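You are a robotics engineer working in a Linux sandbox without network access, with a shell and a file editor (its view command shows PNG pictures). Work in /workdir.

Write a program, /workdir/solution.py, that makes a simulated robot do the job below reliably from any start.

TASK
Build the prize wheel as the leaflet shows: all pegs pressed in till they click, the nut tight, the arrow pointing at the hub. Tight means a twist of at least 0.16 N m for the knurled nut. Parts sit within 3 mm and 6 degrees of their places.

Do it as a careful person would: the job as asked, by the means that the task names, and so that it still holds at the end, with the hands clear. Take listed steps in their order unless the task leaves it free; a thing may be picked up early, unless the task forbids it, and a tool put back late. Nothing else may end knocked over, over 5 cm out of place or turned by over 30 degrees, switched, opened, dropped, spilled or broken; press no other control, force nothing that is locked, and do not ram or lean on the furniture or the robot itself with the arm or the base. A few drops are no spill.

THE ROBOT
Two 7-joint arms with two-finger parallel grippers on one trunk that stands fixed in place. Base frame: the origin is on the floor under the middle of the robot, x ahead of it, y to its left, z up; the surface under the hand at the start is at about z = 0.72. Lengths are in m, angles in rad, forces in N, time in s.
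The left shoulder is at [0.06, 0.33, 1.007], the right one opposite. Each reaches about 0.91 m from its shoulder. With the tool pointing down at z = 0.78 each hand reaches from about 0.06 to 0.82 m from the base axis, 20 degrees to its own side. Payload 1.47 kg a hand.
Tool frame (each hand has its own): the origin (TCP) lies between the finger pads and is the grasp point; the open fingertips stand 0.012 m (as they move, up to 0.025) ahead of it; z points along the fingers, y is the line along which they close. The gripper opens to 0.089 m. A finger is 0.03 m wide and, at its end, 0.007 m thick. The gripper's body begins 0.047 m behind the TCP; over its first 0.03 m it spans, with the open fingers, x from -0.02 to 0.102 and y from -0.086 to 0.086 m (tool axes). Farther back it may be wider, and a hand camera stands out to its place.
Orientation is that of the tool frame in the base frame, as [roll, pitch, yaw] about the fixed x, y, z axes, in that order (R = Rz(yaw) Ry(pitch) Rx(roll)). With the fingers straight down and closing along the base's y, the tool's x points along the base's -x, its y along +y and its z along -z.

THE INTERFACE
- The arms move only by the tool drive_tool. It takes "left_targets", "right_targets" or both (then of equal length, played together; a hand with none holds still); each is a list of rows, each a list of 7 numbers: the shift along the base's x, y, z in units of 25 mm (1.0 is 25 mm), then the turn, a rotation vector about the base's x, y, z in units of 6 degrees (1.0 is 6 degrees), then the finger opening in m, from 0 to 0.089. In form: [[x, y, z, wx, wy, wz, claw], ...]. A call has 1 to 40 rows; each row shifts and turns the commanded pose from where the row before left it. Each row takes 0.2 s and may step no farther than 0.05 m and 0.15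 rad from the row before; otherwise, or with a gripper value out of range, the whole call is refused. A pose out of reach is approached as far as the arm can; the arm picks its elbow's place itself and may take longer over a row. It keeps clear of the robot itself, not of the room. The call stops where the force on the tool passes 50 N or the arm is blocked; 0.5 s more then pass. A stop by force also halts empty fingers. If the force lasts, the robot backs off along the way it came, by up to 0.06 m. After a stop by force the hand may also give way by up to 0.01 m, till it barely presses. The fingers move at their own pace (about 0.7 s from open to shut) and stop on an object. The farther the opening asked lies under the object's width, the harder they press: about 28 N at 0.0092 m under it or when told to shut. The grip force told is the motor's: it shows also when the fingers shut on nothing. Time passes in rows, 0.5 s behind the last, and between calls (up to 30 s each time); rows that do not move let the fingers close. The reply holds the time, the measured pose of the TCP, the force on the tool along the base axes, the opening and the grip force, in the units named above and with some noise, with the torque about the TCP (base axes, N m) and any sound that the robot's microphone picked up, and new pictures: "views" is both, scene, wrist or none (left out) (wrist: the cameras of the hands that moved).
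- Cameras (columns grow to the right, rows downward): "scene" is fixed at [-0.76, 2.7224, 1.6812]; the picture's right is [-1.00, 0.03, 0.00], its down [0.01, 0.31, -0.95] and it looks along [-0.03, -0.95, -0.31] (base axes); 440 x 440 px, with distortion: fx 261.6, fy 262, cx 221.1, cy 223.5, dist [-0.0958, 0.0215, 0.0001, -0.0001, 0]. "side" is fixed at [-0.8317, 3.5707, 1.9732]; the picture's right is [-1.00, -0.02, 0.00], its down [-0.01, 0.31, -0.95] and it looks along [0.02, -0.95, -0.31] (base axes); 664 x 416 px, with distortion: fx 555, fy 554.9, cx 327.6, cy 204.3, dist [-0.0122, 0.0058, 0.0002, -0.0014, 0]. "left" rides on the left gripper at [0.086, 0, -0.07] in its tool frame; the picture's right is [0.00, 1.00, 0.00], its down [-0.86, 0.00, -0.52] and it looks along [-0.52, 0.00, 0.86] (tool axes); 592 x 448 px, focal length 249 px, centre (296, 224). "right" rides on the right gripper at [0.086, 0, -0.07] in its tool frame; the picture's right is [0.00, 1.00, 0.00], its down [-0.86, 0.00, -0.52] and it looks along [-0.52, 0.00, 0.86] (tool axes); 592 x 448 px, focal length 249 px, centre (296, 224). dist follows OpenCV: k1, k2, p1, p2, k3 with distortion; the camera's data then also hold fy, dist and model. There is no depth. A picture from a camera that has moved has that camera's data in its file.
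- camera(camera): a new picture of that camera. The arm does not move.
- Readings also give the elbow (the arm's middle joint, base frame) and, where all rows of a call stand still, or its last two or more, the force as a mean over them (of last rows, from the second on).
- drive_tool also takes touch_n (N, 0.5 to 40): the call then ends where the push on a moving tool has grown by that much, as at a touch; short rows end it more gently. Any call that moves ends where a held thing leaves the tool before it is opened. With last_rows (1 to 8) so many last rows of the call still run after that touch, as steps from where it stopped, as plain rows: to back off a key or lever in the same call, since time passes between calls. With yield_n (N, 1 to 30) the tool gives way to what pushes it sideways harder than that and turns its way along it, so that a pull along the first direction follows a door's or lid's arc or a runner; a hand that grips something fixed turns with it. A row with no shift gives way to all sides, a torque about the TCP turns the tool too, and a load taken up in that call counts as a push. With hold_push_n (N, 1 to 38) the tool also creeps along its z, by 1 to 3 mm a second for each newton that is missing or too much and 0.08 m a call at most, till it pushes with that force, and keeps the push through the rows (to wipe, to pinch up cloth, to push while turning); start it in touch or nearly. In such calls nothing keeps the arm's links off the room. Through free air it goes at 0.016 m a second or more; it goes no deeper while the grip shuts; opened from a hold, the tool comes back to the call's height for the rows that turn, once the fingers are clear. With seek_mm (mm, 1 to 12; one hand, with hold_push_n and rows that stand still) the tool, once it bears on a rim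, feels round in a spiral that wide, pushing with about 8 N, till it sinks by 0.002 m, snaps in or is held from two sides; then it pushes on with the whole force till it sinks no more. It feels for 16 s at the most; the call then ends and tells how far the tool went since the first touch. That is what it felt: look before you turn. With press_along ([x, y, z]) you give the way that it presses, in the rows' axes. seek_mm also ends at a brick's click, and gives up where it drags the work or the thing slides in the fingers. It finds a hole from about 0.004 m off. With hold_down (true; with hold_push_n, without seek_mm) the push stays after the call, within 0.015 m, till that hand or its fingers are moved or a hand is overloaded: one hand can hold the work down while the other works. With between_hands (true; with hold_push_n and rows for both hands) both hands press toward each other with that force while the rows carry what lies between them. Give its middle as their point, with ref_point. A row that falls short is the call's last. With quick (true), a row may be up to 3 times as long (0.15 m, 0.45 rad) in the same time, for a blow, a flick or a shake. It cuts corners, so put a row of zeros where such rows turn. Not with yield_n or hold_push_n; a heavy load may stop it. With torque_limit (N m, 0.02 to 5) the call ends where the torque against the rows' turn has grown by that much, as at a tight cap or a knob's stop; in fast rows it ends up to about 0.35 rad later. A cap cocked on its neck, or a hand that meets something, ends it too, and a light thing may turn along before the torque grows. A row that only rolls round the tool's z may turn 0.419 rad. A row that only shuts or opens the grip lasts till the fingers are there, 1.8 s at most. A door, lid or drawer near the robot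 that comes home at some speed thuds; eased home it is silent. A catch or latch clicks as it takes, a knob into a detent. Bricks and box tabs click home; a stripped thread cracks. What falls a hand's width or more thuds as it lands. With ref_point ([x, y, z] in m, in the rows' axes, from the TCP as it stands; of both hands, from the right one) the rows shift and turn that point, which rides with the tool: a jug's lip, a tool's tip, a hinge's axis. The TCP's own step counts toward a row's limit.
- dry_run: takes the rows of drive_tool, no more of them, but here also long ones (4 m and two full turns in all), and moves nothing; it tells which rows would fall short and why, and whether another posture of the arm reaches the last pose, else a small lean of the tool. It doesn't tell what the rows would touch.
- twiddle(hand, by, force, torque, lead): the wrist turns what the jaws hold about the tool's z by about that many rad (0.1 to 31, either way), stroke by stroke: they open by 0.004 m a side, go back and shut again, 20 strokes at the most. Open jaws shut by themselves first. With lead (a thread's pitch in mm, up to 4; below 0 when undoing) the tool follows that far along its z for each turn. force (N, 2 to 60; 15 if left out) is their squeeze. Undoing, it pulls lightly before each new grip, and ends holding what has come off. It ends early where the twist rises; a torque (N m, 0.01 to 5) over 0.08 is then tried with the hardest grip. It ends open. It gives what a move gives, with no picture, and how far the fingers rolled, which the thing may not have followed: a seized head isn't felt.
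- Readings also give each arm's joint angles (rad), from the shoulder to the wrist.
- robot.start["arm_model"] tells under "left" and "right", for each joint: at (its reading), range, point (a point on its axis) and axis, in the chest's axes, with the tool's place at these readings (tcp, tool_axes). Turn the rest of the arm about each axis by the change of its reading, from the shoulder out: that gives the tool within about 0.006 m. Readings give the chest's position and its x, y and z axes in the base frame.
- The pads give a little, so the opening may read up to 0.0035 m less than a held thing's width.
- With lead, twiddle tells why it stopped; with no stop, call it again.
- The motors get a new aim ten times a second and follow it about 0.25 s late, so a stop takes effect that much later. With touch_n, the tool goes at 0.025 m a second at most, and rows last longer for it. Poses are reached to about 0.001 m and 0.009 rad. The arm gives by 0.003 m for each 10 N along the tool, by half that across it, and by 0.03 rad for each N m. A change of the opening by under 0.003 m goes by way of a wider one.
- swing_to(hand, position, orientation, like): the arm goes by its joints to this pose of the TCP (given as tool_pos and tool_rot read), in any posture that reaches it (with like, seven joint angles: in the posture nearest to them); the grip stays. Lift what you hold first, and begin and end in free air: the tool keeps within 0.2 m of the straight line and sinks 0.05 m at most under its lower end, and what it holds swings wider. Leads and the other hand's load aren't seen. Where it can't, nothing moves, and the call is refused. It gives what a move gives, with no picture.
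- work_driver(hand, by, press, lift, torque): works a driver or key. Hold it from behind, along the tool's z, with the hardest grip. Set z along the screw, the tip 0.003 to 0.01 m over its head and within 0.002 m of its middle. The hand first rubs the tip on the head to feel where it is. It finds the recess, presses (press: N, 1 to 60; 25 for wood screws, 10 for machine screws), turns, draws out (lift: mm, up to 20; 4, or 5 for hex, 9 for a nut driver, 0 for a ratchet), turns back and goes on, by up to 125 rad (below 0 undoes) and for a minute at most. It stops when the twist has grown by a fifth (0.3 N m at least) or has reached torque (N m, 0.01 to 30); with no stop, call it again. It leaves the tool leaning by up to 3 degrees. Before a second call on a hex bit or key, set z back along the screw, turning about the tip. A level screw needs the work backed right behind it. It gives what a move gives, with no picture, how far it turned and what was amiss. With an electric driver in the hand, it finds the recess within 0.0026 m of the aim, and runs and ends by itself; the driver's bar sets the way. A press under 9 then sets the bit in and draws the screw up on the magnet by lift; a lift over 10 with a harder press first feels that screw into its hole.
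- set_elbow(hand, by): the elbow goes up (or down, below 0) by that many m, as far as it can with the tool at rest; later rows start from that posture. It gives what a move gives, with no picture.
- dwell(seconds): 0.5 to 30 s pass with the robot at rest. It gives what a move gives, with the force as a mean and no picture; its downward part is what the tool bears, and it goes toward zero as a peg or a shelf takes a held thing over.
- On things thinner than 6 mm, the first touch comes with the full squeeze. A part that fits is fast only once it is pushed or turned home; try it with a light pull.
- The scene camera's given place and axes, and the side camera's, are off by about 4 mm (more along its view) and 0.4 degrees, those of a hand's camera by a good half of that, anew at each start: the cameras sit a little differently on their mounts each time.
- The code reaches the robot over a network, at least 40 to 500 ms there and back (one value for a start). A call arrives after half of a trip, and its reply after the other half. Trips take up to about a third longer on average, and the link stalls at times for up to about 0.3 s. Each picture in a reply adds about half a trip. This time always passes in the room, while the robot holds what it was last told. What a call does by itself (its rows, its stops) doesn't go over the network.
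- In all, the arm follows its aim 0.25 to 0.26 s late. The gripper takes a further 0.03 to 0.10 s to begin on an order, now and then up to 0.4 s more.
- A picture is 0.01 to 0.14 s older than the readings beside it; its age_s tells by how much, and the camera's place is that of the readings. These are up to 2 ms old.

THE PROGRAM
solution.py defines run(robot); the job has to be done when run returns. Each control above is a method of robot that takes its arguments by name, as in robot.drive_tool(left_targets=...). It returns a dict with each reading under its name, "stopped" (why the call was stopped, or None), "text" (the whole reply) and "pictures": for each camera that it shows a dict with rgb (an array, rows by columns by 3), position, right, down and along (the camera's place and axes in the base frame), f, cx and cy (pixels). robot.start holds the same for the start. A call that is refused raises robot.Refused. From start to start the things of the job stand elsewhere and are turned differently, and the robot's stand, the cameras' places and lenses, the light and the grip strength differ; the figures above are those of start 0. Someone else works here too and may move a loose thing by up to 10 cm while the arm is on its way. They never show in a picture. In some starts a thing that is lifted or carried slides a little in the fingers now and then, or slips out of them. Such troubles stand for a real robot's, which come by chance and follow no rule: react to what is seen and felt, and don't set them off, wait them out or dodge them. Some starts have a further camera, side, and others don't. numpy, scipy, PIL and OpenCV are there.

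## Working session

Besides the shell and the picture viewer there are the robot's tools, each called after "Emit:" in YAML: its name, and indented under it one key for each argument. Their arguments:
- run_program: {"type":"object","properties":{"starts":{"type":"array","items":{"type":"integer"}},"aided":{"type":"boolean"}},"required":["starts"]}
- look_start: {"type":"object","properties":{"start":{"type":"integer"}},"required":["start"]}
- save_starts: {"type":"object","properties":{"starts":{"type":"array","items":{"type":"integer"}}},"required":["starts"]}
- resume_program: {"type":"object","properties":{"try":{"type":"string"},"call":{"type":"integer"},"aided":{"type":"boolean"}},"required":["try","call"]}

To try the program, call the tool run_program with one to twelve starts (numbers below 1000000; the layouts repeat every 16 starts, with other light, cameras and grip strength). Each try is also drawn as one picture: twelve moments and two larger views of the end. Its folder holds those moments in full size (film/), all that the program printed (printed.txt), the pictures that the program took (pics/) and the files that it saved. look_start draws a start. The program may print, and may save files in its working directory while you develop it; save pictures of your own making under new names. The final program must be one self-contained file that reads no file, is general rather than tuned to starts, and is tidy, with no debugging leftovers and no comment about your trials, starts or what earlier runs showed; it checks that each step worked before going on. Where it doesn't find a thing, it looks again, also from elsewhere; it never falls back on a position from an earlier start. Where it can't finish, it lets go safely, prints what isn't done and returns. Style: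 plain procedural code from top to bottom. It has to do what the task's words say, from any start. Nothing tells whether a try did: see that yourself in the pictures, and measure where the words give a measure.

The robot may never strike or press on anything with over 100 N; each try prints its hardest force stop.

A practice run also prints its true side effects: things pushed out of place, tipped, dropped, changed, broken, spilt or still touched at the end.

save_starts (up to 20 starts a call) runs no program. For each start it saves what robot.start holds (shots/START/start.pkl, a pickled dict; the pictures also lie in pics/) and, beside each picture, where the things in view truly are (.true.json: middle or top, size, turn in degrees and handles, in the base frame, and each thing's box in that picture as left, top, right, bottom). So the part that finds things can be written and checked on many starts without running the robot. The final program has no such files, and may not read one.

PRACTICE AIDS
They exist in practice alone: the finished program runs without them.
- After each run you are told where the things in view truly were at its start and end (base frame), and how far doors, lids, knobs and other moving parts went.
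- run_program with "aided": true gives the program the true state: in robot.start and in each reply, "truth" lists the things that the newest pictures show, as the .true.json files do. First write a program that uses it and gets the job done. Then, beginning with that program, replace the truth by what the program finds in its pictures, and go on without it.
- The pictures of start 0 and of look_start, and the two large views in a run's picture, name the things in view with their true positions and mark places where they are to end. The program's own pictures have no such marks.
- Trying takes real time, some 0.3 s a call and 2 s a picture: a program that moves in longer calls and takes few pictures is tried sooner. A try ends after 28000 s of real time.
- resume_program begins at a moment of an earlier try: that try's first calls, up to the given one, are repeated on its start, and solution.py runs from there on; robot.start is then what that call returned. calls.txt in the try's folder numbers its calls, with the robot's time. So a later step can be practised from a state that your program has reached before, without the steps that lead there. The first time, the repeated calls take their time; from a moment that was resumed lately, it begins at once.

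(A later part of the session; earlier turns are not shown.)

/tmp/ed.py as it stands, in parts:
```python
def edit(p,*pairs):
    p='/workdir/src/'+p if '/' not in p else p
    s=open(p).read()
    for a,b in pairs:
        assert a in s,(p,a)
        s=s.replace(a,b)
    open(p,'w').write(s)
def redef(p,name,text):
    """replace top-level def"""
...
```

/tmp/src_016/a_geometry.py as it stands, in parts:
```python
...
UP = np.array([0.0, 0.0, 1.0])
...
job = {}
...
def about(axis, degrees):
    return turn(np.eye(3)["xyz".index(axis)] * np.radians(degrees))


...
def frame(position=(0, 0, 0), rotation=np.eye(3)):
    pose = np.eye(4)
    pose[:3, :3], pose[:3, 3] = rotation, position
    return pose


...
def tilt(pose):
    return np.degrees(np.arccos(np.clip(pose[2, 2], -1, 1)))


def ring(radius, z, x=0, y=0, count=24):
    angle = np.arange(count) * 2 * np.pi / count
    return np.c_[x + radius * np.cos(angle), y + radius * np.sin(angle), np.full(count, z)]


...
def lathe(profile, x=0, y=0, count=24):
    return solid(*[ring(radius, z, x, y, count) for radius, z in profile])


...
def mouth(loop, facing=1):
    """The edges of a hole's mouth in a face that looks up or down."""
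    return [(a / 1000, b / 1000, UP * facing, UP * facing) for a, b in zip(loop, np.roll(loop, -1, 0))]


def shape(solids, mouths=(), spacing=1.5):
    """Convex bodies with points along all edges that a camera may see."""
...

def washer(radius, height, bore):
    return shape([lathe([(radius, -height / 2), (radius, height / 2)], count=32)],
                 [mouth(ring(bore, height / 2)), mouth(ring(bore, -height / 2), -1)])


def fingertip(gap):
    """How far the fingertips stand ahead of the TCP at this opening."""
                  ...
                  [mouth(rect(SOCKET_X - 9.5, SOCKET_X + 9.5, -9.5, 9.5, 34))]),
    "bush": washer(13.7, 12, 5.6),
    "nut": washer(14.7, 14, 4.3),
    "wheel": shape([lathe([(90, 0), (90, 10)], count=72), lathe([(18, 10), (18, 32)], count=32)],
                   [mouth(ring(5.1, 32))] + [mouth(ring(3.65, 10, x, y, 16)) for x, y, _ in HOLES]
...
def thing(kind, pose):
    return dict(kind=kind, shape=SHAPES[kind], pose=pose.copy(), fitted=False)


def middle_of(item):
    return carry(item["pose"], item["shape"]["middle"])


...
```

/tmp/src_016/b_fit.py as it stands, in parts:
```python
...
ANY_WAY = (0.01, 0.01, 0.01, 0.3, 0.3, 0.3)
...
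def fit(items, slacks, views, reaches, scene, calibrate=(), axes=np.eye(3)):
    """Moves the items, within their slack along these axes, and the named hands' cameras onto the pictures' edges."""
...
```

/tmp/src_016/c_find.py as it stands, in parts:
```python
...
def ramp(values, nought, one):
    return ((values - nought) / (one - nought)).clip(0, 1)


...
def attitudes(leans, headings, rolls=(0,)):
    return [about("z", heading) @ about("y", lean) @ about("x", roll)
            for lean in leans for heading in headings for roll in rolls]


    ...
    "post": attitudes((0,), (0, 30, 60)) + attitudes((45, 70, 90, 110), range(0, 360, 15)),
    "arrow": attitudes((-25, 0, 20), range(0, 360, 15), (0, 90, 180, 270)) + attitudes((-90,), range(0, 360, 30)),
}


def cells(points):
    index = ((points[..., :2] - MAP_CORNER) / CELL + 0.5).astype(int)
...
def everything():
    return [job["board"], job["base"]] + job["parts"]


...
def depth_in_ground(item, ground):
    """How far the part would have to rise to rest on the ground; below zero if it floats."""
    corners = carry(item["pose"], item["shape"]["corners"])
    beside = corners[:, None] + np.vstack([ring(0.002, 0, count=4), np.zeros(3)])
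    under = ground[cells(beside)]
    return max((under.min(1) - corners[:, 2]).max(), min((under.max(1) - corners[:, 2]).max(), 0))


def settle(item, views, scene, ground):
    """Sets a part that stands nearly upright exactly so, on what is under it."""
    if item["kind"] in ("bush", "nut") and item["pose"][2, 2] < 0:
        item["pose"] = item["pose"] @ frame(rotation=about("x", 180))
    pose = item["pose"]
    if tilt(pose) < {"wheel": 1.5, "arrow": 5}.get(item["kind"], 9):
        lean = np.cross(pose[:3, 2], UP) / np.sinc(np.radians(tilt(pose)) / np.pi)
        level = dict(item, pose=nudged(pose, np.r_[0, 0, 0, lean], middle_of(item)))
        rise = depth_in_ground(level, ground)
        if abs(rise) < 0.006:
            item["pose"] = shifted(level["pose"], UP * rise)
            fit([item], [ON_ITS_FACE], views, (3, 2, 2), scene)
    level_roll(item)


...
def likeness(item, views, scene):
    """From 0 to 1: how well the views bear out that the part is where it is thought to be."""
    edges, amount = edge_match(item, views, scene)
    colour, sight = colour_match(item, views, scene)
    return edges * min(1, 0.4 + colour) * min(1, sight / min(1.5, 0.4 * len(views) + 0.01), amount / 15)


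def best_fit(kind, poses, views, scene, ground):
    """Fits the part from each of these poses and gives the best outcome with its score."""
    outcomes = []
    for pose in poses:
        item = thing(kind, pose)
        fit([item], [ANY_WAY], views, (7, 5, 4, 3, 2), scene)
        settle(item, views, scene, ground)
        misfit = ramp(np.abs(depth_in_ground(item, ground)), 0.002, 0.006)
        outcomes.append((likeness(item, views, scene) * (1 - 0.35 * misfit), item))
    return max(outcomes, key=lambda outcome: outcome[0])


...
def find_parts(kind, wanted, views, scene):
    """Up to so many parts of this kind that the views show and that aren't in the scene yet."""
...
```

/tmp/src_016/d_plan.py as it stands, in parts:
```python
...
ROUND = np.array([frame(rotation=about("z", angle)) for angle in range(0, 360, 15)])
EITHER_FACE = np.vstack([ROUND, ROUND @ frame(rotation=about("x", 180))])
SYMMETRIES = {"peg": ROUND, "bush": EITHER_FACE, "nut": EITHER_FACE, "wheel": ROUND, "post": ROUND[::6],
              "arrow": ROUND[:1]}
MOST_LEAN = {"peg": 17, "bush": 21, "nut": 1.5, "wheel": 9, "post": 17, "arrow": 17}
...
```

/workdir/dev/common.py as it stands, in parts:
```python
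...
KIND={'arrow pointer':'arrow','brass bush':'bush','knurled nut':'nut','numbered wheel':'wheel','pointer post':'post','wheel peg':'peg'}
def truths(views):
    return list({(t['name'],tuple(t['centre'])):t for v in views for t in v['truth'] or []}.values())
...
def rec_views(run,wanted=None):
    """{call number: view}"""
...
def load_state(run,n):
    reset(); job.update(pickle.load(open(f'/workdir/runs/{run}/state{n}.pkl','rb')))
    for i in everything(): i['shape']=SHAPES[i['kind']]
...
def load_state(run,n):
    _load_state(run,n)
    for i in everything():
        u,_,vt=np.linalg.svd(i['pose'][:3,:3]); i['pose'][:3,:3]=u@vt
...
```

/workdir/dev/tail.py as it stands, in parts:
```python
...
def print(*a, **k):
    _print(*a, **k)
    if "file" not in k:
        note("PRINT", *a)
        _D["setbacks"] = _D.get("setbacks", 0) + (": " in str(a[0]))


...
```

```bash
cd /workdir && sed -n 371,700p src/f_job.py
```

```text
        aside = 0.00015 * np.sign(force[:2]) * (np.abs(force[:2]) - 0.7).clip(0, 5) + 0.0003 * inward * (force[2] > 2)
        drive(hand, [np.r_[aside + 0.15 * change[:2], -0.002, 0, 0, 0]])
    return False


def ease_off(hand, rest):
    """Takes the load off the arm, so that it doesn't spring when the fingers open."""
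    for _ in range(4):
        force = reading(hand, "wrist_force") - rest
        if force[2] < 2.5 and length(force[:2]) < 2.5:
            break
        drive(hand, [np.r_[force[:2] * 0.0002, max(force[2] - 1, 0) / STIFFNESS * 0.8, 0, 0, 0]])


def bring_over(hand, goal, way_in, most_lean):
    """Carries the held part over the goal. Gives the symmetry that it is to be placed in."""
    turned = plan_placing(hand, goal, most_lean)
    if turned is None:
        raise Setback(f"the {job['held']['kind']} can't be placed as it is held")
    travel(hand, shifted(turned @ inverse(job["grip"]), UP * (way_in + 0.014)), 0.003)
    return inverse(goal) @ turned


def insert(hand, find_seat, way_in, push, slack, most_lean):
    """Puts the held part into the seat that find_seat(view) gives. A peg need only come to stand in its hole."""
    item, seat = job["held"], find_seat(None)
    symmetry, is_peg, depths = bring_over(hand, seat, way_in, most_lean), item["kind"] == "peg", []
    for attempt in range(9):
        for _ in range(3):
            view = look(hand)
            shift, seat = check_grip(view), find_seat(view)
            if shift < 0.004:
                break
            symmetry = bring_over(hand, seat, way_in, most_lean and most_lean + 12)
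        goal, job["clicked"] = shifted(seat, side_step(attempt)) @ symmetry @ inverse(job["grip"]), False
        rest = line_up(hand, shifted(goal, UP * (way_in + 0.0018)), 0.0004 if push else 0.0006)
        depths.append(find_mouth(hand, goal, way_in, attempt % 2 and not is_peg))
        inside = depths[-1] > min(0.003, min(depths) + 0.0017)
        home = inside and (press_home(hand, goal, push, slack, rest) if push else slide_down(hand, goal, slack, rest))
        if inside:
            ease_off(hand, rest)
        if inside and is_peg and not job["clicked"]:
            check_grip(look(hand))
            home = difference(seat, item["pose"])[2] < way_in - 0.0035
        if home:
            item["pose"] = seat @ symmetry
            return
        rise = way_in + 0.014 - height_over(hand, goal)
        if not inside:
            drive(hand, [np.r_[UP * (rise + 0.003), 0, 0, 0]])
        elif lower(hand, -rise, 0.004, 8):
            let_go(hand, item)
            lose(item)
            break
    raise Setback(f"the {item['kind']} won't go home")


def set_down(hand, goal):
    """Lowers the held part to the goal until it touches, and lets go."""
    symmetry = bring_over(hand, goal, 0, None)
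    check_grip(look(hand))
    rest = line_up(hand, shifted(goal @ symmetry @ inverse(job["grip"]), UP * 0.003), 0.002)
    lower(hand, 0.007, 0.001, 2)
    ease_off(hand, rest)
    let_go(hand, job["held"])


def put_away(hand):
    """Sets the held part down as it is, on a free spot with room round it."""
    item = job["held"]
    step_to(hand, shifted(tool_pose(hand), 0.02 * UP), 0.01)
    maps, now = obstacle_maps(item), tool_pose(hand)
    foot = np.r_[middle_of(item)[:2], carry(item["pose"], item["shape"]["corners"])[:, 2].min() - 0.012]
    for room in (0.03, 0.018, 0.004):
        spots = free_spots(maps, item["shape"]["radius"] + room)
        if spots:
            goals = np.array([frame(spot) @ spin @ shifted(now, -foot) for spot in spots for spin in ROUND[::2]])
            costs = strain(hand, goals) + crowding(goals, job["width"], maps) + turning(hand, goals)
            if costs.min() < NO_WAY:
                travel(hand, goals[costs.argmin()])
                break
    lower(hand, 0.15, 0.002)
    let_go(hand, item)
    lose(item)


# ---------------------------------------------------------------- the job

def screw_nut(hand):
    """Runs the nut down in long, lightly gripped strokes, then tightens it to a measured twist."""
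    nut, width, job["held"] = job["held"], job["width"], None
    tight, reach = shifted(seat_of("nut"), -NUT_TRAVEL * UP), fingertip(width) - 0.004
    place = carry(tool_pose(hand) @ job["grip"], np.zeros(3)) + reach * UP
    heading = np.radians(130) + bearing(hand, frame(place))
    for _ in range(14):
        set_gap(hand, width + 0.009)
        poses = poses_between(hand, tool_pose(hand), frame(place, facing_down(heading)), 0.01, 0.41)
        drive(hand, [difference(a, b) for a, b in zip(poses, poses[1:])], quick=True)
        true_up(hand, poses[-1], 0.0012)
        set_gap(hand, width - 0.005)
        if reading(hand, "finger_gap") < width - 0.0035:
            let_go(hand, nut)
            lose(nut)
            raise Setback("the nut isn't on the axle")
        sink = np.clip(place[2] - reach - tight[2, 3], 0, NUT_PITCH * 11 * 0.41 / (2 * np.pi))
        place = place - sink * UP
        stopped = drive(hand, [np.r_[-UP * sink / 11, -UP * 0.41]] * 11, quick=True, torque_limit=0.1)
        note("stroke", stopped)
        if stopped:
            break
    for _ in range(4):
        reply = ask("twiddle", hand=hand, by=6, lead=NUT_PITCH * 1000, torque=NUT_TORQUE)
        note("twiddle", reply["stopped"])
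        if reply["stopped"]:
            break
    let_go(hand, nut)
    nut["pose"] = tight
    if "rose to the torque" not in (reply["stopped"] or ""):
        lose(nut)
        raise Setback("the nut didn't come tight")


def wheel_error():
    return difference(fitted("wheel")[0]["pose"], seat_of("wheel"))[5]


def set_wheel():
    """Turns the wheel by its nearest peg to stand as the leaflet shows it."""
    peg, hub = min(fitted("peg"), key=lambda item: middle_of(item)[0]), fitted("wheel")[0]["pose"][:3, 3]
    move, spin = plan_move(peg, peg["pose"]), np.clip(wheel_error(), -0.5, 0.5)
    if move is None:
        raise Setback("no way to turn the wheel")
    hand = move["hand"]
    pick(peg, move)
    start, job["held"] = tool_pose(hand), None
    angles = np.linspace(0, spin, int(abs(spin) / 0.04) + 2)
    poses = [nudged(start, np.r_[0, 0, 0, UP * angle], hub) for angle in angles]
    drive(hand, [difference(a, b) for a, b in zip(poses, poses[1:])], touch_n=6)
    spin = difference(start, tool_pose(hand))[5]
    note("turned wheel", np.degrees(spin).round(1))
    for item in fitted("wheel", "peg"):
        item["pose"] = nudged(item["pose"], np.r_[0, 0, 0, UP * spin], hub)
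    let_go(hand, peg)


def sits(item, views):
    """Whether these views show the part in its seat."""
    seen, others = dict(item), [other for other in everything() if other is not item]
    fit([seen], [(0.0005, 0.0005, 0.003, 0.02, 0.02, 0.1)], views, (8, 5, 3, 2), others)
    score, change = likeness(seen, views, others), difference(item["pose"], seen["pose"])
    note("fitted", item["kind"], round(score, 2), (change[:3] * 1000).round(1), np.degrees(change[3:]).round(1))
    angles = change[3:] if item["kind"] in ("post", "arrow") else change[3:5]
    play = 0.002 if item["kind"] == "peg" else 0.003
    return score > 0.3 and length(change[:2]) < 0.003 and abs(change[2]) < play and length(angles) < np.radians(5.5)


def check_fitted(items, views):
    """Makes sure that these parts sit in their seats, by these views or else by new ones from all round."""
    if views:
        follow_base(views)
        items = [item for item in items if not sits(item, views)]
    if items:
        x, y, _ = carry(inverse(job["board"]["pose"]), np.mean([middle_of(item) for item in items], 0))
        views = view_zone(None, min(x, 0.0), y)
        follow_base(views)
        amiss = [item for item in items if not sits(item, views)]
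        for item in amiss:
            lose(item)
        if amiss:
            raise Setback(f"the {amiss[0]['kind']} isn't in its seat")


def next_step():
    """The kind of part that the leaflet asks for next, or None when all are fitted."""
    for kind in ("bush", "wheel", "nut", "peg", "post", "arrow"):
        if len(fitted(kind)) < PART_COUNT[kind]:
            return kind
    return None


def height_in_seat(item, hole):
    """How far the part is from home if it stands in this seat already, else None."""
    change = difference(seat_of(item["kind"], hole), item["pose"])
    angles = change[3:] if item["kind"] == "arrow" else np.radians([tilt(item["pose"])])
    inside = length(change[:2]) < 0.003 and change[2] < FITS[item["kind"]][0] - 0.002 and length(angles) < np.radians(8)
    return change[2] if inside else None


def choose(kind):
    """The loose part to take next, the hole if it is a peg, and its height if it stands in its seat already."""
    loose, holes = [item for item in parts_of(kind) if not item["fitted"]], empty_holes() if kind == "peg" else [None]
    if not loose:
        raise Setback(f"no {kind} is to be seen")
    for item, hole in [(item, hole) for item in loose for hole in holes]:
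        if height_in_seat(item, hole) is not None:
            return item, hole, height_in_seat(item, hole)
    if kind != "peg":
        return loose[0], None, None
    return *pair_peg_and_hole(holes, next(group for group in LEAFLET_HOLES if set(group) & set(holes))), None


def push_peg(peg, seat):
    """Presses a peg that stands in its hole home with the shut fingertips."""
    over_head = seat[:3, 3] + UP * (SHAPES["peg"]["corners"][:, 2].max() + fingertip(0))
    tools = frame(over_head) @ ROUND @ frame(rotation=FINGERS_DOWN)
    efforts = [strain(hand, tools) + turning(hand, tools) + (hand != job["hand"]) for hand in HANDS]
    costs = crowding(tools, 0.0, obstacle_maps(peg)) + efforts
    if costs.min() >= NO_WAY:
        raise Setback("no way to press the peg")
    side, index = np.unravel_index(costs.argmin(), costs.shape)
    hand, goal = HANDS[side], tools[index]
    job["gap"][hand] = 0.0
    travel(hand, shifted(goal, 0.02 * UP), 0.0015)
    drive(hand, [np.zeros(6)] * 3)
    rest, job["clicked"] = reading(hand, "wrist_force"), False
    lower(hand, 0.022, 0.002)
    press_home(hand, goal, FITS["peg"][1], 0, rest)
    ease_off(hand, rest)
    step_to(hand, shifted(goal, 0.02 * UP))
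    set_gap(hand, 0.04)


def bring_to_seat(item, hole):
    """Takes the part to its seat and tells so, still holding it, or else sets it down where it is better to get at."""
    kind = item["kind"]
    move = plan_move(item, seat_of(kind, hole)) or plan_pinch(item)
    if move is None:
        lose(item)
        raise Setback(f"no way to grasp the {kind}")
    hand = move["hand"]
    pick(item, move)
    if move["goal"] is None:
        put_away(hand)
        job["unsure"] = True
    elif move["depth"] is None:
        insert(hand, lambda view: sight_seat(kind, hole, view) if view else seat_of(kind, hole),
               *FITS[kind], MOST_LEAN[kind] + 2)
        return True
    elif move["depth"]:
        insert(hand, lambda view: move["goal"], *HOLDER_FIT, None)
        let_go(hand, item)
    else:
        set_down(hand, move["goal"])
    item["pose"] = move.get("after", item["pose"])
    return False


def advance(kind):
    """One move of one part: into its seat, or to a resting place on the way there."""
    item, hole, height = choose(kind)
    job.update(room=FINGER_ROOMS[0], clicked=False)
    if height is None or (height > 0.002 and kind not in ("peg", "nut")):
        if not bring_to_seat(item, hole):
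            return
    elif kind == "nut":
        move = plan_move(item, item["pose"])
        if move is None:
            raise Setback("no way to grasp the nut")
        pick(item, move)
    if kind == "nut":
        screw_nut(job["hand"])
    elif job["held"]:
        let_go(job["hand"], item)
    if kind == "peg":
        item["pose"] = seat_of(kind, hole)
        if not job["clicked"]:
            push_peg(item, item["pose"])
    item.update(fitted=True, hole=hole)
    if kind != "peg" or not job["clicked"]:
        check_fitted([item], [look(job["hand"])])
    job["troubles"][kind] = 0
    print(f"{kind} fitted")


def build():
    """Fits one part after the other and looks the finished wheel over. After a setback it takes stock anew."""
    locate_board()
    first_survey()
    for _ in range(70):
        kind = next_step()
        if job["troubles"].get(kind, 0) > 7:
            return
        try:
            if job["unsure"]:
                if job["held"]:
                    put_away(job["hand"])
                survey_again()
                job["unsure"] = False
            if kind is None:
                check_fitted(fitted("nut", "peg", "post", "arrow"), [])
                if abs(wheel_error()) < np.radians(1.5):
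                    return
                set_wheel()
                job["troubles"][kind] = job["troubles"].get(kind, 0) + 1
            else:
                advance(kind)
        except (Setback, job["robot"].Refused) as setback:
            print(f"Setback: {setback}")
            job["troubles"][kind], job["unsure"] = job["troubles"].get(kind, 0) + 1, True


def stand_clear():
    """Sets down what is held, where it is if there is no better place, and takes the hand away."""
    hand = job["hand"]
    try:
        if job["held"]:
            put_away(hand)
    except (Setback, job["robot"].Refused):
        if job["held"]:
            lower(hand, 0.15, 0.004)
            let_go(hand, job["held"])
    if hand:
        park(hand)


def run(robot):
    job.clear()
    job.update(robot=robot, reply=robot.start, mount={hand: np.zeros(6) for hand in HANDS}, lens={}, brown={}, parts=[],
               held=None, hand=None, gap={hand: WIDE_OPEN for hand in HANDS}, troubles={}, unsure=False, clicked=False,
               just_surveyed=False, room=FINGER_ROOMS[0], lost_at=None, dice=np.random.default_rng(0))
    for stage in (build, stand_clear):
        try:
            stage()
        except (Setback, robot.Refused) as setback:
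            print(f"Setback: {setback}")
    left = [f"{count - len(fitted(kind))} {kind}" for kind, count in PART_COUNT.items() if len(fitted(kind)) < count]
    print("Not fitted: " + ", ".join(left) if left else "The prize wheel is built.")
```

```bash
cd /workdir && cat dev/common.py dev/drops.py dev/build.py dev/tail.py dev/ed.py; ls runs | tail -40; df -h . | tail -1
```

```text
import sys,glob,pickle,json,time,numpy as np,cv2
sys.path.insert(0,'/workdir/dev')
from mont import mont
np.set_printoptions(precision=4,suppress=True,linewidth=170)
for _f in sorted(glob.glob('/workdir/src/*.py')): exec(compile(open(_f).read(),_f,'exec'),globals())
def load(run):
    return pickle.load(open(f'/workdir/runs/{run}/pics.pkl','rb'))
SURV=[f'008_start{s}' for s in(4,5,7,11,12,18,38,42)]
def views_of(pics):
    return [dict(make_view(P,P['hand'],frame(*P['tool']),P['gap']),name=P['name'],rgb=P['rgb'],truth=P.get('truth')) for P in pics]
NOM=frame((0.0856, 0, -0.0704), about('y', -31.13) @ about('z', 90))
def reset(): job.clear(); job['mount']={h:np.zeros(6) for h in HANDS}; job['lens']={h:NOM for h in HANDS}
def draw(view,things,z=3,crop=None,scene=None):
    im=cv2.resize(np.clip(view['image'],0,255).astype(np.uint8)[:,:,::-1] if 'rgb' not in view else view['rgb'][:,:,::-1],None,fx=z,fy=z,interpolation=cv2.INTER_CUBIC)
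    C=camera_of(view)
    for t in things:
        o=outline(t,view,C,things if scene is None else scene)
        for u in o['pixels']: cv2.circle(im,tuple(((u+.5)*z*8-4).round().astype(int)),5,(0,255,0),-1,cv2.LINE_8,3)
    if crop is not None:
        c=(project(view,C,np.array([crop[0]],float))[0][0]+.5)*z; r=int(crop[1]*z)
        im=cv2.getRectSubPix(im,(2*r,2*r),(float(c[0]),float(c[1])))
    return im
KIND={'arrow pointer':'arrow','brass bush':'bush','knurled nut':'nut','numbered wheel':'wheel','pointer post':'post','wheel peg':'peg'}
def truths(views):
    return list({(t['name'],tuple(t['centre'])):t for v in views for t in v['truth'] or []}.values())
def from_truth(t):
    k=KIND.get(t['name'])
    if not k: return None
    R=about('z',t['yaw']-90 if k=='arrow' else t['yaw'] if k=='wheel' else 0)
    it=thing(k,frame((0,0,0),R)); it['pose'][:3,3]=np.array(t['centre'])-R@it['shape']['middle']; it['tilt']=t['tilt']; return it
def silhouette(it,v):
    m=np.zeros(v['image'].shape[:2],np.uint8); C=camera_of(v)
    for b in it['shape']['solids']:
        px,loc=project(v,C,carry(it['pose'],b['corners']))
        if loc[:,2].min()<0.02: continue
        cv2.fillConvexPoly(m,cv2.convexHull((px*8).round().astype(np.int32)),1,cv2.LINE_8,3)
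    return m
def records(run):
    out=[]
    with open(f'/workdir/runs/{run}/record.pkl','rb') as f:
        while True:
            try: out.append(pickle.load(f))
            except (EOFError,pickle.UnpicklingError): return out
def unslim(r):
    return r if not isinstance(r,dict) else dict(r,pictures={k:dict(p,rgb=cv2.imdecode(p['rgb'],1)) for k,p in r['pictures'].items()})
def rec_views(run,wanted=None):
    """{call number: view}"""
    V={}; n=-1; last=None
    if "mount" not in job: reset()
    for name,a,r in records(run):
        if not isinstance(r,dict): continue
        n+=1
        if name!='camera': last=r; continue
        if wanted is None or n in wanted:
            h=a['camera']; P=unslim(r)['pictures'][h]
            V[n]=dict(make_view(P,h,frame(last[h+'_tool_pos'],Rotation.from_euler('xyz',last[h+'_tool_rot']).as_matrix()),last[h+'_finger_gap']),rgb=P['rgb'],truth=r.get('truth'),name=n)
    return V
def load_state(run,n):
    reset(); job.update(pickle.load(open(f'/workdir/runs/{run}/state{n}.pkl','rb')))
    for i in everything(): i['shape']=SHAPES[i['kind']]
_load_state=load_state
def load_state(run,n):
    _load_state(run,n)
    for i in everything():
        u,_,vt=np.linalg.svd(i['pose'][:3,:3]); i['pose'][:3,:3]=u@vt
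_ls2=load_state
def load_state(run,n):
    _ls2(run,n); job.setdefault('room',0.006)
    R=[r for r in records(run) if isinstance(r[2],dict)]
    job['reply']=[r[2] for r in R[:n+1] if r[0]!='camera'][-1]


# ---- dev: let go in mid-carry
MAX_SETBACKS, MAX_TIME = 22, 2300
_dropped, _dice, _ask = {}, None, ask
CHANCE = {"peg": 0.2, "bush": 0.6, "wheel": 0.6, "nut": 0.7, "post": 0.9, "arrow": 0.9}


def ask(control, **arguments):
    global _dice
    if _dice is None:
        _dice = np.random.default_rng(int(abs(np.sum(job["robot"].start["right_joint angles"])) * 1e3 + np.asarray(job["robot"].start["pictures"]["right"]["rgb"]).sum()))
    item, key = job["held"], f"{job['hand']}_targets"
    if control == "drive_tool" and item and len(arguments.get(key, [])) >= 9 and "touch_n" not in arguments and "hold_push_n" not in arguments:
        kind = item["kind"]
        if _dropped.get(kind, 0) < (2 if kind == "peg" else 1) and _dice.random() < CHANCE[kind]:
            _dropped[kind] = _dropped.get(kind, 0) + 1
            rows = arguments[key]
            k = int(_dice.integers(2, len(rows) - 2))
            note("FORCED DROP", kind, k, len(rows))
            opened = [row[:6] + [job["width"] + 0.012] for row in rows[k:k + 3]]
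            _ask(control, **dict(arguments, **{key: rows[:k] + opened}))
            return _ask(control, **dict(arguments, **{key: [[0.0] * 6 + [rows[0][6]]]}))
    return _ask(control, **arguments)
"""build.py clean | debug [run call] [extra.py]"""
import sys,glob,ast,base64,zlib
src=''.join(open(f).read() for f in sorted(glob.glob('/workdir/src/*.py')))
mode=sys.argv[1]
if mode=='clean':
    tree=ast.parse(src); lines=src.split('\n'); drop=set()
    for n in ast.walk(tree):
        if isinstance(n,ast.Expr) and isinstance(n.value,ast.Call) and getattr(n.value.func,'id','')=='note': drop|=set(range(n.lineno-1,n.end_lineno))
        if isinstance(n,ast.FunctionDef) and n.name=='note': drop|=set(range(n.lineno-3,n.end_lineno))
    out='\n'.join(l for i,l in enumerate(lines) if i not in drop)
else:
    res=None; rest=sys.argv[2:]
    if len(rest)>=2 and rest[1].isdigit():
        res=(int(rest[1]),base64.b64encode(zlib.compress(open(f'/workdir/runs/{rest[0]}/state{rest[1]}.pkl','rb').read())).decode()); rest=rest[2:]
    out=src+f'\nRESUME={res!r}\n'+open('/workdir/dev/tail.py').read()+''.join(open(f).read() for f in rest)
compile(out,'solution.py','exec')
open('/workdir/solution.py','w').write(out); print(len(out.split('\n')),'lines')


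# ================================================================ debug tail
import pickle as _pickle, traceback as _tb, time as _time, base64 as _b64, zlib as _zlib
_D = dict(n=0, pics=0, log=None)
_KIND = {'arrow pointer': 'arrow', 'brass bush': 'bush', 'knurled nut': 'nut', 'numbered wheel': 'wheel', 'pointer post': 'post', 'wheel peg': 'peg'}
np.set_printoptions(precision=4, suppress=True, linewidth=250)


def note(*words):
    if _D["log"]:
        print(*words, file=_D["log"], flush=True)


_print = print


def print(*a, **k):
    _print(*a, **k)
    if "file" not in k:
        note("PRINT", *a)
        _D["setbacks"] = _D.get("setbacks", 0) + (": " in str(a[0]))


class _Tap:
    def __init__(self, robot):
        self.robot, self.start, self.Refused = robot, robot.start, robot.Refused
        self.rec = open("record.pkl", "wb")
        self.keep("start", {}, robot.start)

    def keep(self, name, args, reply):
        slim = dict(reply) if isinstance(reply, dict) else reply
        if isinstance(reply, dict):
            slim["pictures"] = {k: dict(p, rgb=cv2.imencode(".png", np.asarray(p["rgb"]))[1]) for k, p in (reply.get("pictures") or {}).items()}
        _pickle.dump((name, args, slim), self.rec)
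        self.rec.flush()

    def __getattr__(self, name):
        def call(**args):
            try:
                r = getattr(self.robot, name)(**args)
            except self.Refused as e:
                note("REFUSED", name, e)
                self.keep(name, args, str(e))
                raise
            _D["n"] += 1
            self.keep(name, args, r)
            h = args.get("hand") or args.get("camera") or ("left" if "left_targets" in args else "right")
            extra = {k: v for k, v in r.items() if k not in ("text", "pictures", "truth", "time_s") and not k.startswith(("left_", "right_", "chest", "left joints", "right joints")) and v}
            opts = {k: v for k, v in args.items() if not k.endswith("targets") and k not in ("views", "hand", "camera", "like", "position", "orientation")}
            note(f"  #{_D['n']} camera {h[0]} pic {_D['pics']}") if name == "camera" else note(f"  #{_D['n']} {r['time_s']:.1f} {name[:5]} {h[0]} {len(args.get(h + '_targets', []))}", opts or "", np.array(r[h + "_tool_pos"]),
                 np.degrees(r[h + "_tool_rot"]).round(1), "F", r[h + "_wrist_force"], "g", r[h + "_finger_gap"], r[h + "_finger_force"], extra or "")
            _D["pics"] += name == "camera"
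            if name == "camera" and r.get("truth") and "board" in job:
                out = []
                for t in r["truth"]:
                    k = _KIND.get(t["name"])
                    mine = [i for i in job["parts"] if i["kind"] == k]
                    if mine:
                        mid = lambda i: carry(tool_pose(h) @ job["grip"], i["shape"]["middle"]) if i is job["held"] else middle_of(i)
                        i = min(mine, key=lambda i: length(mid(i) - t["centre"]))
                        d = (mid(i) - t["centre"]) * 1000
                        if i is job["held"] or length(d) > 2.2:
                            out.append(f"{'HELD ' if i is job['held'] else ''}{k} {np.array(t['centre'])} T{t['tilt']} y{t['yaw']} err{d.round(1)}")
                if out:
                    note("      truth:", "; ".join(out))
            return r
        return call


def _state():
    s = {k: v for k, v in job.items() if k not in ("robot", "reply")}
    items = everything()
    shapes = [i.pop("shape") for i in items]
    data = _pickle.dumps(s)
    for i, sh in zip(items, shapes):
        i["shape"] = sh
    return data


_advance = advance
MAX_SETBACKS, MAX_TIME = 9, 1400


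class _Stop(Exception):
    pass


def advance(kind):
    if _D.get("setbacks", 0) > MAX_SETBACKS or job["reply"]["time_s"] > MAX_TIME:
        raise _Stop()
    note("=====", kind, "call", _D["n"], "cpu", round(_time.process_time()))
    open(f"state{_D['n']}.pkl", "wb").write(_state())
    return _advance(kind)


_run = run


def run(robot):
    _D["log"] = open("log.txt", "w")
    if RESUME:
        def _restore():
            job.update(_pickle.loads(_zlib.decompress(_b64.b64decode(RESUME[1]))))
            for i in everything():
                i["shape"] = SHAPES[i["kind"]]
        _D["n"] = RESUME[0]
        globals().update(locate_board=_restore, first_survey=lambda: None)
    try:
        _run(_Tap(robot))
    except _Stop:
        print("debug stop")
    except Exception:
        note(_tb.format_exc())
        print(_tb.format_exc()[-400:])
def edit(p,*pairs):
    p='/workdir/src/'+p if '/' not in p else p
    s=open(p).read()
    for a,b in pairs:
        assert a in s,(p,a)
        s=s.replace(a,b)
    open(p,'w').write(s)
def redef(p,name,text):
    """replace top-level def"""
    import ast
    p='/workdir/src/'+p; s=open(p).read(); L=s.split('\n')
    n=next(n for n in ast.parse(s).body if getattr(n,'name','')==name)
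    a=min([n.lineno]+[d.lineno for d in n.decorator_list])-1
    if text: L[a:n.end_lineno]=text.strip('\n').split('\n')
    else: del L[a:n.end_lineno+2]
    open(p,'w').write('\n'.join(L))
014_start2
014_start5
014_start7
014_start8
015_start14
015_start15
015_start16
015_start17
015_start19
015_start20
015_start22
015_start23
015_start25
015_start27
015_start5
015_start8
016_start100
016_start101
016_start102
016_start103
016_start104
016_start106
016_start107
016_start109
016_start96
016_start97
016_start98
016_start99
017_start112
017_start113
017_start114
017_start115
017_start117
017_start118
017_start121
017_start123
017_start124
017_start126
017_start127
017_start99
/dev/vda        252G  5.0G   77G   7% /
```

```bash
cd /workdir && for s in 113 115 121 123 126 127; do echo "=== $s"; grep -nE "=====|FORCED|PRINT Setback|^stock|^plan|^pinch" runs/017_start$s/log.txt | cut -c1-170 | tail -32; done
```

```text
=== 113
540:plan peg right cost 0.46 to seat 0 lean 0 pitch 0
590:===== peg call 311 cpu 64
591:plan peg right cost 0.16 to seat 0 lean 0 pitch 0
648:===== peg call 341 cpu 66
649:plan peg right cost 13.98 to [0.466 0.246 0.738] 90 lean 30 pitch 75
672:===== peg call 355 cpu 69
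673:plan peg right cost 7.77 to [ 0.475 -0.115  0.732] 0 lean 45 pitch 45
707:===== peg call 373 cpu 72
708:plan peg right cost 0.35 to seat 0 lean 4 pitch 4
761:===== post call 401 cpu 73
762:plan post left cost 0.98 to seat 0 lean 4 pitch 4
772:FORCED DROP post 6 18
775:PRINT Setback: the fingers are empty
789:stock [] [('arrow', [0.671, -0.2257, 0.739], 0), ('post', [0.5332, -0.2237, 0.7416], 90)]
790:===== post call 419 cpu 77
791:plan post right cost 7.14 to [0.475 0.19  0.732] 0 lean 30 pitch 60
821:===== post call 436 cpu 79
822:plan post left cost 0.5 to seat 0 lean 0 pitch 0
827:PRINT Setback: the post isn't where it was
1159:stock ['post'] [('arrow', [0.6712, -0.2258, 0.739], 0)]
1160:===== post call 520 cpu 630
1161:PRINT Setback: no post is to be seen
1494:stock ['post'] [('arrow', [0.6713, -0.2257, 0.739], 0)]
1495:===== post call 602 cpu 1128
1496:PRINT Setback: no post is to be seen
1831:stock ['post'] [('arrow', [0.6711, -0.2257, 0.739], 0)]
1832:===== post call 686 cpu 1644
1833:PRINT Setback: no post is to be seen
2166:stock ['post'] [('arrow', [0.6712, -0.2258, 0.739], 0)]
2167:===== post call 768 cpu 2172
2168:PRINT Setback: no post is to be seen
2503:stock ['post'] [('arrow', [0.6712, -0.2256, 0.739], 0)]
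=== 115
48:stock [] [('wheel', [0.5248, 0.2749, 0.748], 0), ('post', [0.4898, -0.2399, 0.769], 0), ('arrow', [0.7191, -0.1145, 0.739], 0), ('bush', [0.6752, 0.286, 0.738], 0), ('
49:===== bush call 21 cpu 31
50:plan bush left cost 0.76 to seat 0 lean 0 pitch 0
91:===== wheel call 41 cpu 32
92:plan wheel left cost 0.33 to seat 0 lean 4 pitch 4
123:===== nut call 56 cpu 34
124:plan nut right cost 1.35 to seat 0 lean 0 pitch 0
133:FORCED DROP nut 3 14
136:PRINT Setback: the fingers are empty
149:stock [] [('post', [0.4899, -0.2401, 0.769], 0), ('arrow', [0.7195, -0.1147, 0.739], 0), ('peg', [0.6707, -0.1349, 0.7506], 0), ('peg', [0.5551, -0.1427, 0.7506], 0),
150:===== nut call 72 cpu 37
151:plan nut right cost 1.25 to seat 0 lean 0 pitch 0
248:===== peg call 134 cpu 38
249:plan peg right cost 0.16 to seat 0 lean 0 pitch 0
291:===== peg call 156 cpu 40
292:plan peg right cost 0.36 to seat 0 lean 0 pitch 0
334:===== peg call 178 cpu 43
335:plan peg right cost 0.16 to seat 0 lean 0 pitch 0
394:===== peg call 208 cpu 45
395:plan peg left cost 0.46 to seat 0 lean 0 pitch 0
436:===== peg call 230 cpu 47
437:plan peg left cost 0.16 to seat 0 lean 0 pitch 0
446:FORCED DROP peg 4 16
449:PRINT Setback: the fingers are empty
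467:stock [] [('post', [0.4899, -0.2407, 0.769], 0), ('arrow', [0.7191, -0.1141, 0.739], 0), ('peg', [0.6702, -0.1349, 0.7506], 0), ('peg', [0.517, -0.0843, 0.7506], 0), 
468:===== peg call 246 cpu 52
469:plan peg left cost 0.19 to seat 0 lean 0 pitch 0
525:===== peg call 275 cpu 54
526:plan peg left cost 0.16 to seat 0 lean 0 pitch 0
536:FORCED DROP peg 12 15
539:PRINT Setback: the fingers are empty
=== 121
643:plan peg left cost 0.17 to seat 0 lean 0 pitch 0
691:===== peg call 359 cpu 87
692:plan peg right cost 0.46 to seat 0 lean 0 pitch 0
739:===== peg call 385 cpu 89
740:plan peg right cost 0.16 to seat 0 lean 0 pitch 0
807:===== peg call 420 cpu 90
808:plan peg left cost 8.53 to [ 0.475 -0.115  0.732] 0 lean 48 pitch 45
846:===== peg call 441 cpu 94
847:plan peg left cost 0.16 to seat 0 lean 0 pitch 0
891:===== post call 464 cpu 95
892:plan post left cost 0.66 to seat 0 lean 4 pitch 4
902:FORCED DROP post 7 18
905:PRINT Setback: the fingers are empty
922:stock [] [('arrow', [0.7175, -0.3028, 0.739], 0), ('post', [0.5409, -0.217, 0.7414], 89)]
923:===== post call 480 cpu 99
924:plan post right cost 7.14 to [0.476 0.19  0.732] 0 lean 49 pitch 40
962:===== post call 502 cpu 101
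963:plan post left cost 0.55 to seat 0 lean 0 pitch 0
969:PRINT Setback: the post isn't where it was
982:stock [] [('arrow', [0.7175, -0.3028, 0.739], 0), ('post', [0.4504, 0.148, 0.7415], 90)]
983:===== post call 513 cpu 105
984:plan post left cost 7.41 to [0.546 0.19  0.732] 0 lean 40 pitch 50
1005:===== post call 526 cpu 107
1006:plan post left cost 0.3 to seat 0 lean 0 pitch 0
1243:===== arrow call 641 cpu 110
1244:plan arrow right cost 1.7 to seat 0 lean 8 pitch 8
1254:FORCED DROP arrow 13 21
1257:PRINT Setback: the fingers are empty
1270:stock [] [('arrow', [0.6747, -0.1348, 0.739], 0)]
1271:===== arrow call 658 cpu 115
1272:plan arrow right cost 1.4 to seat 0 lean 8 pitch 8
1345:plan peg right cost 0.16 to seat 0 lean 0 pitch 0
=== 123
842:===== post call 454 cpu 66
843:plan post left cost 0.81 to seat 0 lean 8 pitch 8
852:FORCED DROP post 11 22
855:PRINT Setback: the fingers are empty
868:stock [] [('arrow', [0.7418, -0.0794, 0.739], 0), ('post', [0.601, -0.0495, 0.7411], 90)]
869:===== post call 470 cpu 69
870:pinch post right 1.47 0.018 0.006 lean 0
898:stock [] [('arrow', [0.7417, -0.0789, 0.739], 0), ('post', [0.625, -0.2001, 0.7415], 90)]
899:===== post call 490 cpu 76
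900:plan post right cost 9.53 to [0.595 0.24  0.732] 0 lean 30 pitch 60
933:===== post call 509 cpu 78
934:plan post left cost 1.27 to seat 0 lean 4 pitch 4
940:PRINT Setback: the post isn't where it was
953:stock [] [('arrow', [0.7417, -0.0789, 0.739], 0), ('post', [0.5375, 0.2398, 0.7411], 90)]
954:===== post call 520 cpu 81
955:plan post right cost 8.19 to [0.595 0.24  0.732] 0 lean 40 pitch 50
990:===== post call 541 cpu 84
991:plan post left cost 1.12 to seat 0 lean 8 pitch 8
997:PRINT Setback: the post isn't where it was
1331:stock ['post'] [('arrow', [0.7417, -0.0793, 0.739], 0)]
1332:===== post call 628 cpu 636
1333:PRINT Setback: no post is to be seen
1666:stock ['post'] [('arrow', [0.7417, -0.0791, 0.739], 0)]
1667:===== post call 710 cpu 1160
1668:PRINT Setback: no post is to be seen
2003:stock ['post'] [('arrow', [0.7417, -0.0792, 0.739], 0)]
2004:===== post call 794 cpu 1686
2005:PRINT Setback: no post is to be seen
2340:stock ['post'] [('arrow', [0.7416, -0.0793, 0.739], 0)]
2341:===== post call 878 cpu 2227
2342:PRINT Setback: no post is to be seen
2675:stock ['post'] [('arrow', [0.7416, -0.0791, 0.739], 0)]
=== 126
149:===== nut call 75 cpu 29
150:plan nut right cost 0.9 to seat 0 lean 0 pitch 0
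161:FORCED DROP nut 9 13
164:PRINT Setback: the fingers are empty
209:stock [] [('post', [0.49, -0.241, 0.769], 0), ('arrow', [0.7578, -0.3046, 0.739], 0), ('peg', [0.6963, -0.1633, 0.7506], 0), ('peg', [0.6126, -0.211, 0.7506], 0), ('p
210:===== nut call 93 cpu 44
211:plan nut left cost 4.15 to seat 0 lean 0 pitch 0
456:PRINT Setback: the nut won't go home
498:stock [] [('post', [0.4897, -0.2402, 0.769], 0), ('arrow', [0.7579, -0.3042, 0.739], 0), ('peg', [0.6962, -0.1628, 0.7506], 0), ('peg', [0.612, -0.2099, 0.7506], 0), 
499:===== nut call 214 cpu 59
500:plan nut right cost 0.78 to seat 0 lean 0 pitch 0
792:PRINT Setback: the nut won't go home
831:stock [] [('post', [0.4896, -0.2403, 0.769], 0), ('arrow', [0.7578, -0.305, 0.739], 0), ('peg', [0.6964, -0.1634, 0.7506], 0), ('peg', [0.6122, -0.2103, 0.7506], 0), 
832:===== nut call 358 cpu 73
833:plan nut right cost 0.86 to seat 0 lean 0 pitch 0
988:PRINT Setback: the nut isn't on the axle
1000:stock [] [('post', [0.4897, -0.2406, 0.769], 0), ('arrow', [0.7578, -0.305, 0.739], 0), ('peg', [0.6964, -0.1634, 0.7506], 0), ('peg', [0.6122, -0.2109, 0.7506], 0),
1001:===== nut call 444 cpu 76
1002:plan nut right cost 1.27 to seat 0 lean 0 pitch 0
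1099:PRINT Setback: the nut didn't come tight
1115:stock [] [('post', [0.4899, -0.2408, 0.769], 0), ('arrow', [0.7578, -0.305, 0.739], 0), ('peg', [0.6964, -0.1634, 0.7506], 0), ('peg', [0.6122, -0.211, 0.7506], 0), 
1116:===== nut call 527 cpu 79
1117:plan nut right cost 1.27 to seat 0 lean 0 pitch 0
1217:PRINT Setback: the nut didn't come tight
1229:stock [] [('post', [0.4906, -0.2401, 0.769], 0), ('arrow', [0.7578, -0.305, 0.739], 0), ('peg', [0.6964, -0.1634, 0.7506], 0), ('peg', [0.6124, -0.2095, 0.7506], 0),
1230:===== nut call 613 cpu 82
1231:plan nut right cost 1.15 to seat 0 lean 0 pitch 0
1326:PRINT Setback: the nut didn't come tight
1338:stock [] [('post', [0.4902, -0.241, 0.769], 0), ('arrow', [0.7578, -0.305, 0.739], 0), ('peg', [0.6964, -0.1634, 0.7506], 0), ('peg', [0.6124, -0.2109, 0.7506], 0), 
1339:===== nut call 694 cpu 110
1340:plan nut right cost 1.26 to seat 0 lean 0 pitch 0
1437:PRINT Setback: the nut didn't come tight
=== 127
39:stock [] [('wheel', [0.5432, 0.3067, 0.748], 0), ('post', [0.49, -0.2407, 0.769], 0), ('arrow', [0.5898, -0.3359, 0.739], 0), ('bush', [0.6833, 0.2373, 0.738], 0), ('n
40:===== bush call 21 cpu 27
41:plan bush left cost 0.76 to seat 0 lean 0 pitch 0
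80:===== wheel call 40 cpu 28
81:plan wheel left cost 0.25 to seat 0 lean 0 pitch 0
89:FORCED DROP wheel 10 13
92:PRINT Setback: the fingers are empty
193:stock ['wheel'] [('post', [0.49, -0.2404, 0.769], 0), ('arrow', [0.5897, -0.3354, 0.739], 0), ('nut', [0.618, -0.2226, 0.739], 0), ('peg', [0.6931, -0.1143, 0.7506], 
194:===== wheel call 137 cpu 107
195:PRINT Setback: no wheel is to be seen
296:stock ['wheel'] [('post', [0.49, -0.2403, 0.769], 0), ('arrow', [0.5898, -0.3354, 0.739], 0), ('nut', [0.618, -0.2225, 0.739], 0), ('peg', [0.693, -0.1141, 0.7506], 0
297:===== wheel call 227 cpu 187
298:PRINT Setback: no wheel is to be seen
401:stock ['wheel'] [('post', [0.49, -0.2404, 0.769], 0), ('arrow', [0.5897, -0.3354, 0.739], 0), ('nut', [0.6179, -0.2225, 0.739], 0), ('peg', [0.6928, -0.1142, 0.7506],
402:===== wheel call 319 cpu 266
403:PRINT Setback: no wheel is to be seen
504:stock ['wheel'] [('post', [0.4899, -0.2403, 0.769], 0), ('arrow', [0.5898, -0.3354, 0.739], 0), ('nut', [0.6179, -0.2224, 0.739], 0), ('peg', [0.6929, -0.1141, 0.7506
505:===== wheel call 409 cpu 345
506:PRINT Setback: no wheel is to be seen
609:stock ['wheel'] [('post', [0.4899, -0.2404, 0.769], 0), ('arrow', [0.5897, -0.3355, 0.739], 0), ('nut', [0.618, -0.2225, 0.739], 0), ('peg', [0.693, -0.1141, 0.7506],
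610:===== wheel call 501 cpu 424
611:PRINT Setback: no wheel is to be seen
712:stock ['wheel'] [('post', [0.4899, -0.2402, 0.769], 0), ('arrow', [0.5898, -0.3353, 0.739], 0), ('nut', [0.618, -0.2224, 0.739], 0), ('peg', [0.6931, -0.1142, 0.7506]
713:===== wheel call 591 cpu 529
714:PRINT Setback: no wheel is to be seen
817:stock ['wheel'] [('post', [0.49, -0.2403, 0.769], 0), ('arrow', [0.5898, -0.3352, 0.739], 0), ('nut', [0.618, -0.2224, 0.739], 0), ('peg', [0.6931, -0.1142, 0.7506], 
818:===== wheel call 683 cpu 598
819:PRINT Setback: no wheel is to be seen
```

```bash
cd /workdir && cat > dev/e20.py <<'EOF'
from ed import *
edit('a_geometry.py',
('''def washer(radius, height, bore):
    return shape([lathe([(radius, -height / 2), (radius, height / 2)], count=32)],
                 [mouth(ring(bore, height / 2)), mouth(ring(bore, -height / 2), -1)])


''',''),
('''    "bush": washer(13.7, 12, 5.6),
    "nut": washer(14.7, 14, 4.3),
''','''    "bush": shape([lathe([(13.7, -6), (13.7, 6)], count=32)], [mouth(ring(5.6, 6)), mouth(ring(5.6, -6), -1)]),
    "nut": shape([lathe([(8.5, -3.75), (14.7, -2.5), (14.7, 7)], count=32), lathe([(8.5, -7), (8.5, -3.75)], count=32)],
                 [mouth(ring(4.3, 7)), mouth(ring(4.6, -7), -1)]),
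'''))
edit('c_find.py',
('''    "arrow": attitudes((-25, 0, 20), range(0, 360, 15), (0, 90, 180, 270)) + attitudes((-90,), range(0, 360, 30)),
}
''','''    "arrow": attitudes((-25, 0, 20), range(0, 360, 15), (0, 90, 180, 270)) + attitudes((-90,), range(0, 360, 30)),
}
# By kind: the z, in the part's frame, about which it can be turned over and still look much the same.
TURNED_OVER = {"peg": 0.023, "nut": 0.0, "post": 0.031, "arrow": 0.007}
'''),
('''    if item["kind"] in ("bush", "nut") and item["pose"][2, 2] < 0:''','''    if item["kind"] == "bush" and item["pose"][2, 2] < 0:'''))
redef('c_find.py','best_fit','''
def fit_from(kind, pose, views, scene, ground):
    """Fits the part from this pose on. Gives a score and the part."""
    item = thing(kind, pose)
    fit([item], [ANY_WAY], views, (7, 5, 4, 3, 2), scene)
    settle(item, views, scene, ground)
    misfit = ramp(np.abs(depth_in_ground(item, ground)), 0.002, 0.006)
    return likeness(item, views, scene) * (1 - 0.35 * misfit), item


def best_of(outcomes):
    return max(outcomes, key=lambda outcome: outcome[0], default=(0, None))


def best_fit(kind, poses, views, scene, ground):
    """The best fit from any of these poses, or from that fit turned over."""
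    score, item = best_of([fit_from(kind, pose, views, scene, ground) for pose in poses])
    if score < 0.3 or kind not in TURNED_OVER:
        return score, item
    over = item["pose"] @ frame(2 * TURNED_OVER[kind] * UP, about("x", 180))
    rival = fit_from(kind, over, views, scene, ground)
    note("rival", kind, round(score, 2), round(tilt(item["pose"])), round(rival[0], 2), round(tilt(rival[1]["pose"])))
    return best_of([(score, item), rival])
''')
edit('d_plan.py',
('''EITHER_FACE = np.vstack([ROUND, ROUND @ frame(rotation=about("x", 180))])
SYMMETRIES = {"peg": ROUND, "bush": EITHER_FACE, "nut": EITHER_FACE, "wheel": ROUND, "post": ROUND[::6],
              "arrow": ROUND[:1]}''','''SYMMETRIES = {"peg": ROUND, "bush": np.vstack([ROUND, ROUND @ frame(rotation=about("x", 180))]), "nut": ROUND,
              "wheel": ROUND, "post": ROUND[::6], "arrow": ROUND[:1]}'''))
EOF
dev/py e20.py
cat > dev/t30.py <<'EOF'
from common import *
def note(*w):
    if w[0] in('rival',): print('   ',*w)
for run,st,lo,hi,kind in [('017_start113',419,401,419,'post'),('017_start113',520,440,456,'post'),('017_start121',480,464,480,'post'),('017_start121',513,503,513,'post'),('017_start123',470,454,470,'post'),('017_start123',490,478,490,'post'),('017_start123',520,510,520,'post'),('017_start126',93,80,93,'nut'),('017_start126',214,200,214,'nut'),('017_start115',72,60,72,'nut')]:
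    load_state(run,st); job['parts']=[i for i in job['parts'] if i['kind']!=kind]
    V=[v for v in rec_views(run,set(range(lo,hi+1))).values() if v['gap']>0.08][-4:]
    t=time.time(); f=find_parts(kind,1,V,everything())
    T=[t_ for t_ in truths(V) if KIND.get(t_['name'])==kind]
    print(run,st,len(V),[(middle_of(i),round(tilt(i['pose']))) for i in f],[(x['centre'],x['tilt']) for x in T],round(time.time()-t,1))
EOF
dev/py t30.py
```

```text
017_start113 419 4 [(array([ 0.534 , -0.2357,  0.7416]), 90)] [([0.534, -0.236, 0.741], 90)] 2.3
017_start113 520 4 [(array([0.4768, 0.1908, 0.769 ]), 180)] [([0.477, 0.191, 0.769], 180)] 2.3
017_start121 480 4 [(array([ 0.5455, -0.2285,  0.7413]), 90)] [([0.545, -0.228, 0.741], 90)] 2.1
017_start121 513 4 [(array([0.4504, 0.148 , 0.7415]), 90)] [([0.45, 0.149, 0.741], 90)] 1.9
017_start123 470 4 [(array([ 0.5896, -0.0456,  0.7411]), 90)] [([0.59, -0.045, 0.741], 90)] 1.8
017_start123 490 4 [(array([ 0.6137, -0.1961,  0.7414]), 90)] [([0.614, -0.196, 0.741], 90)] 1.5
017_start123 520 4 [(array([0.5495, 0.24  , 0.7411]), 90)] [([0.55, 0.24, 0.741], 90)] 1.9
017_start126 93 4 [(array([ 0.5618, -0.0967,  0.7386]), 180)] [([0.562, -0.096, 0.739], 180)] 2.1
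017_start126 214 4 [(array([ 0.5519, -0.2194,  0.7396]), 178)] [([0.552, -0.219, 0.739], 180)] 1.2
017_start115 72 4 [(array([ 0.529 , -0.2448,  0.739 ]), 0)] [([0.529, -0.244, 0.739], 0)] 1.4
```

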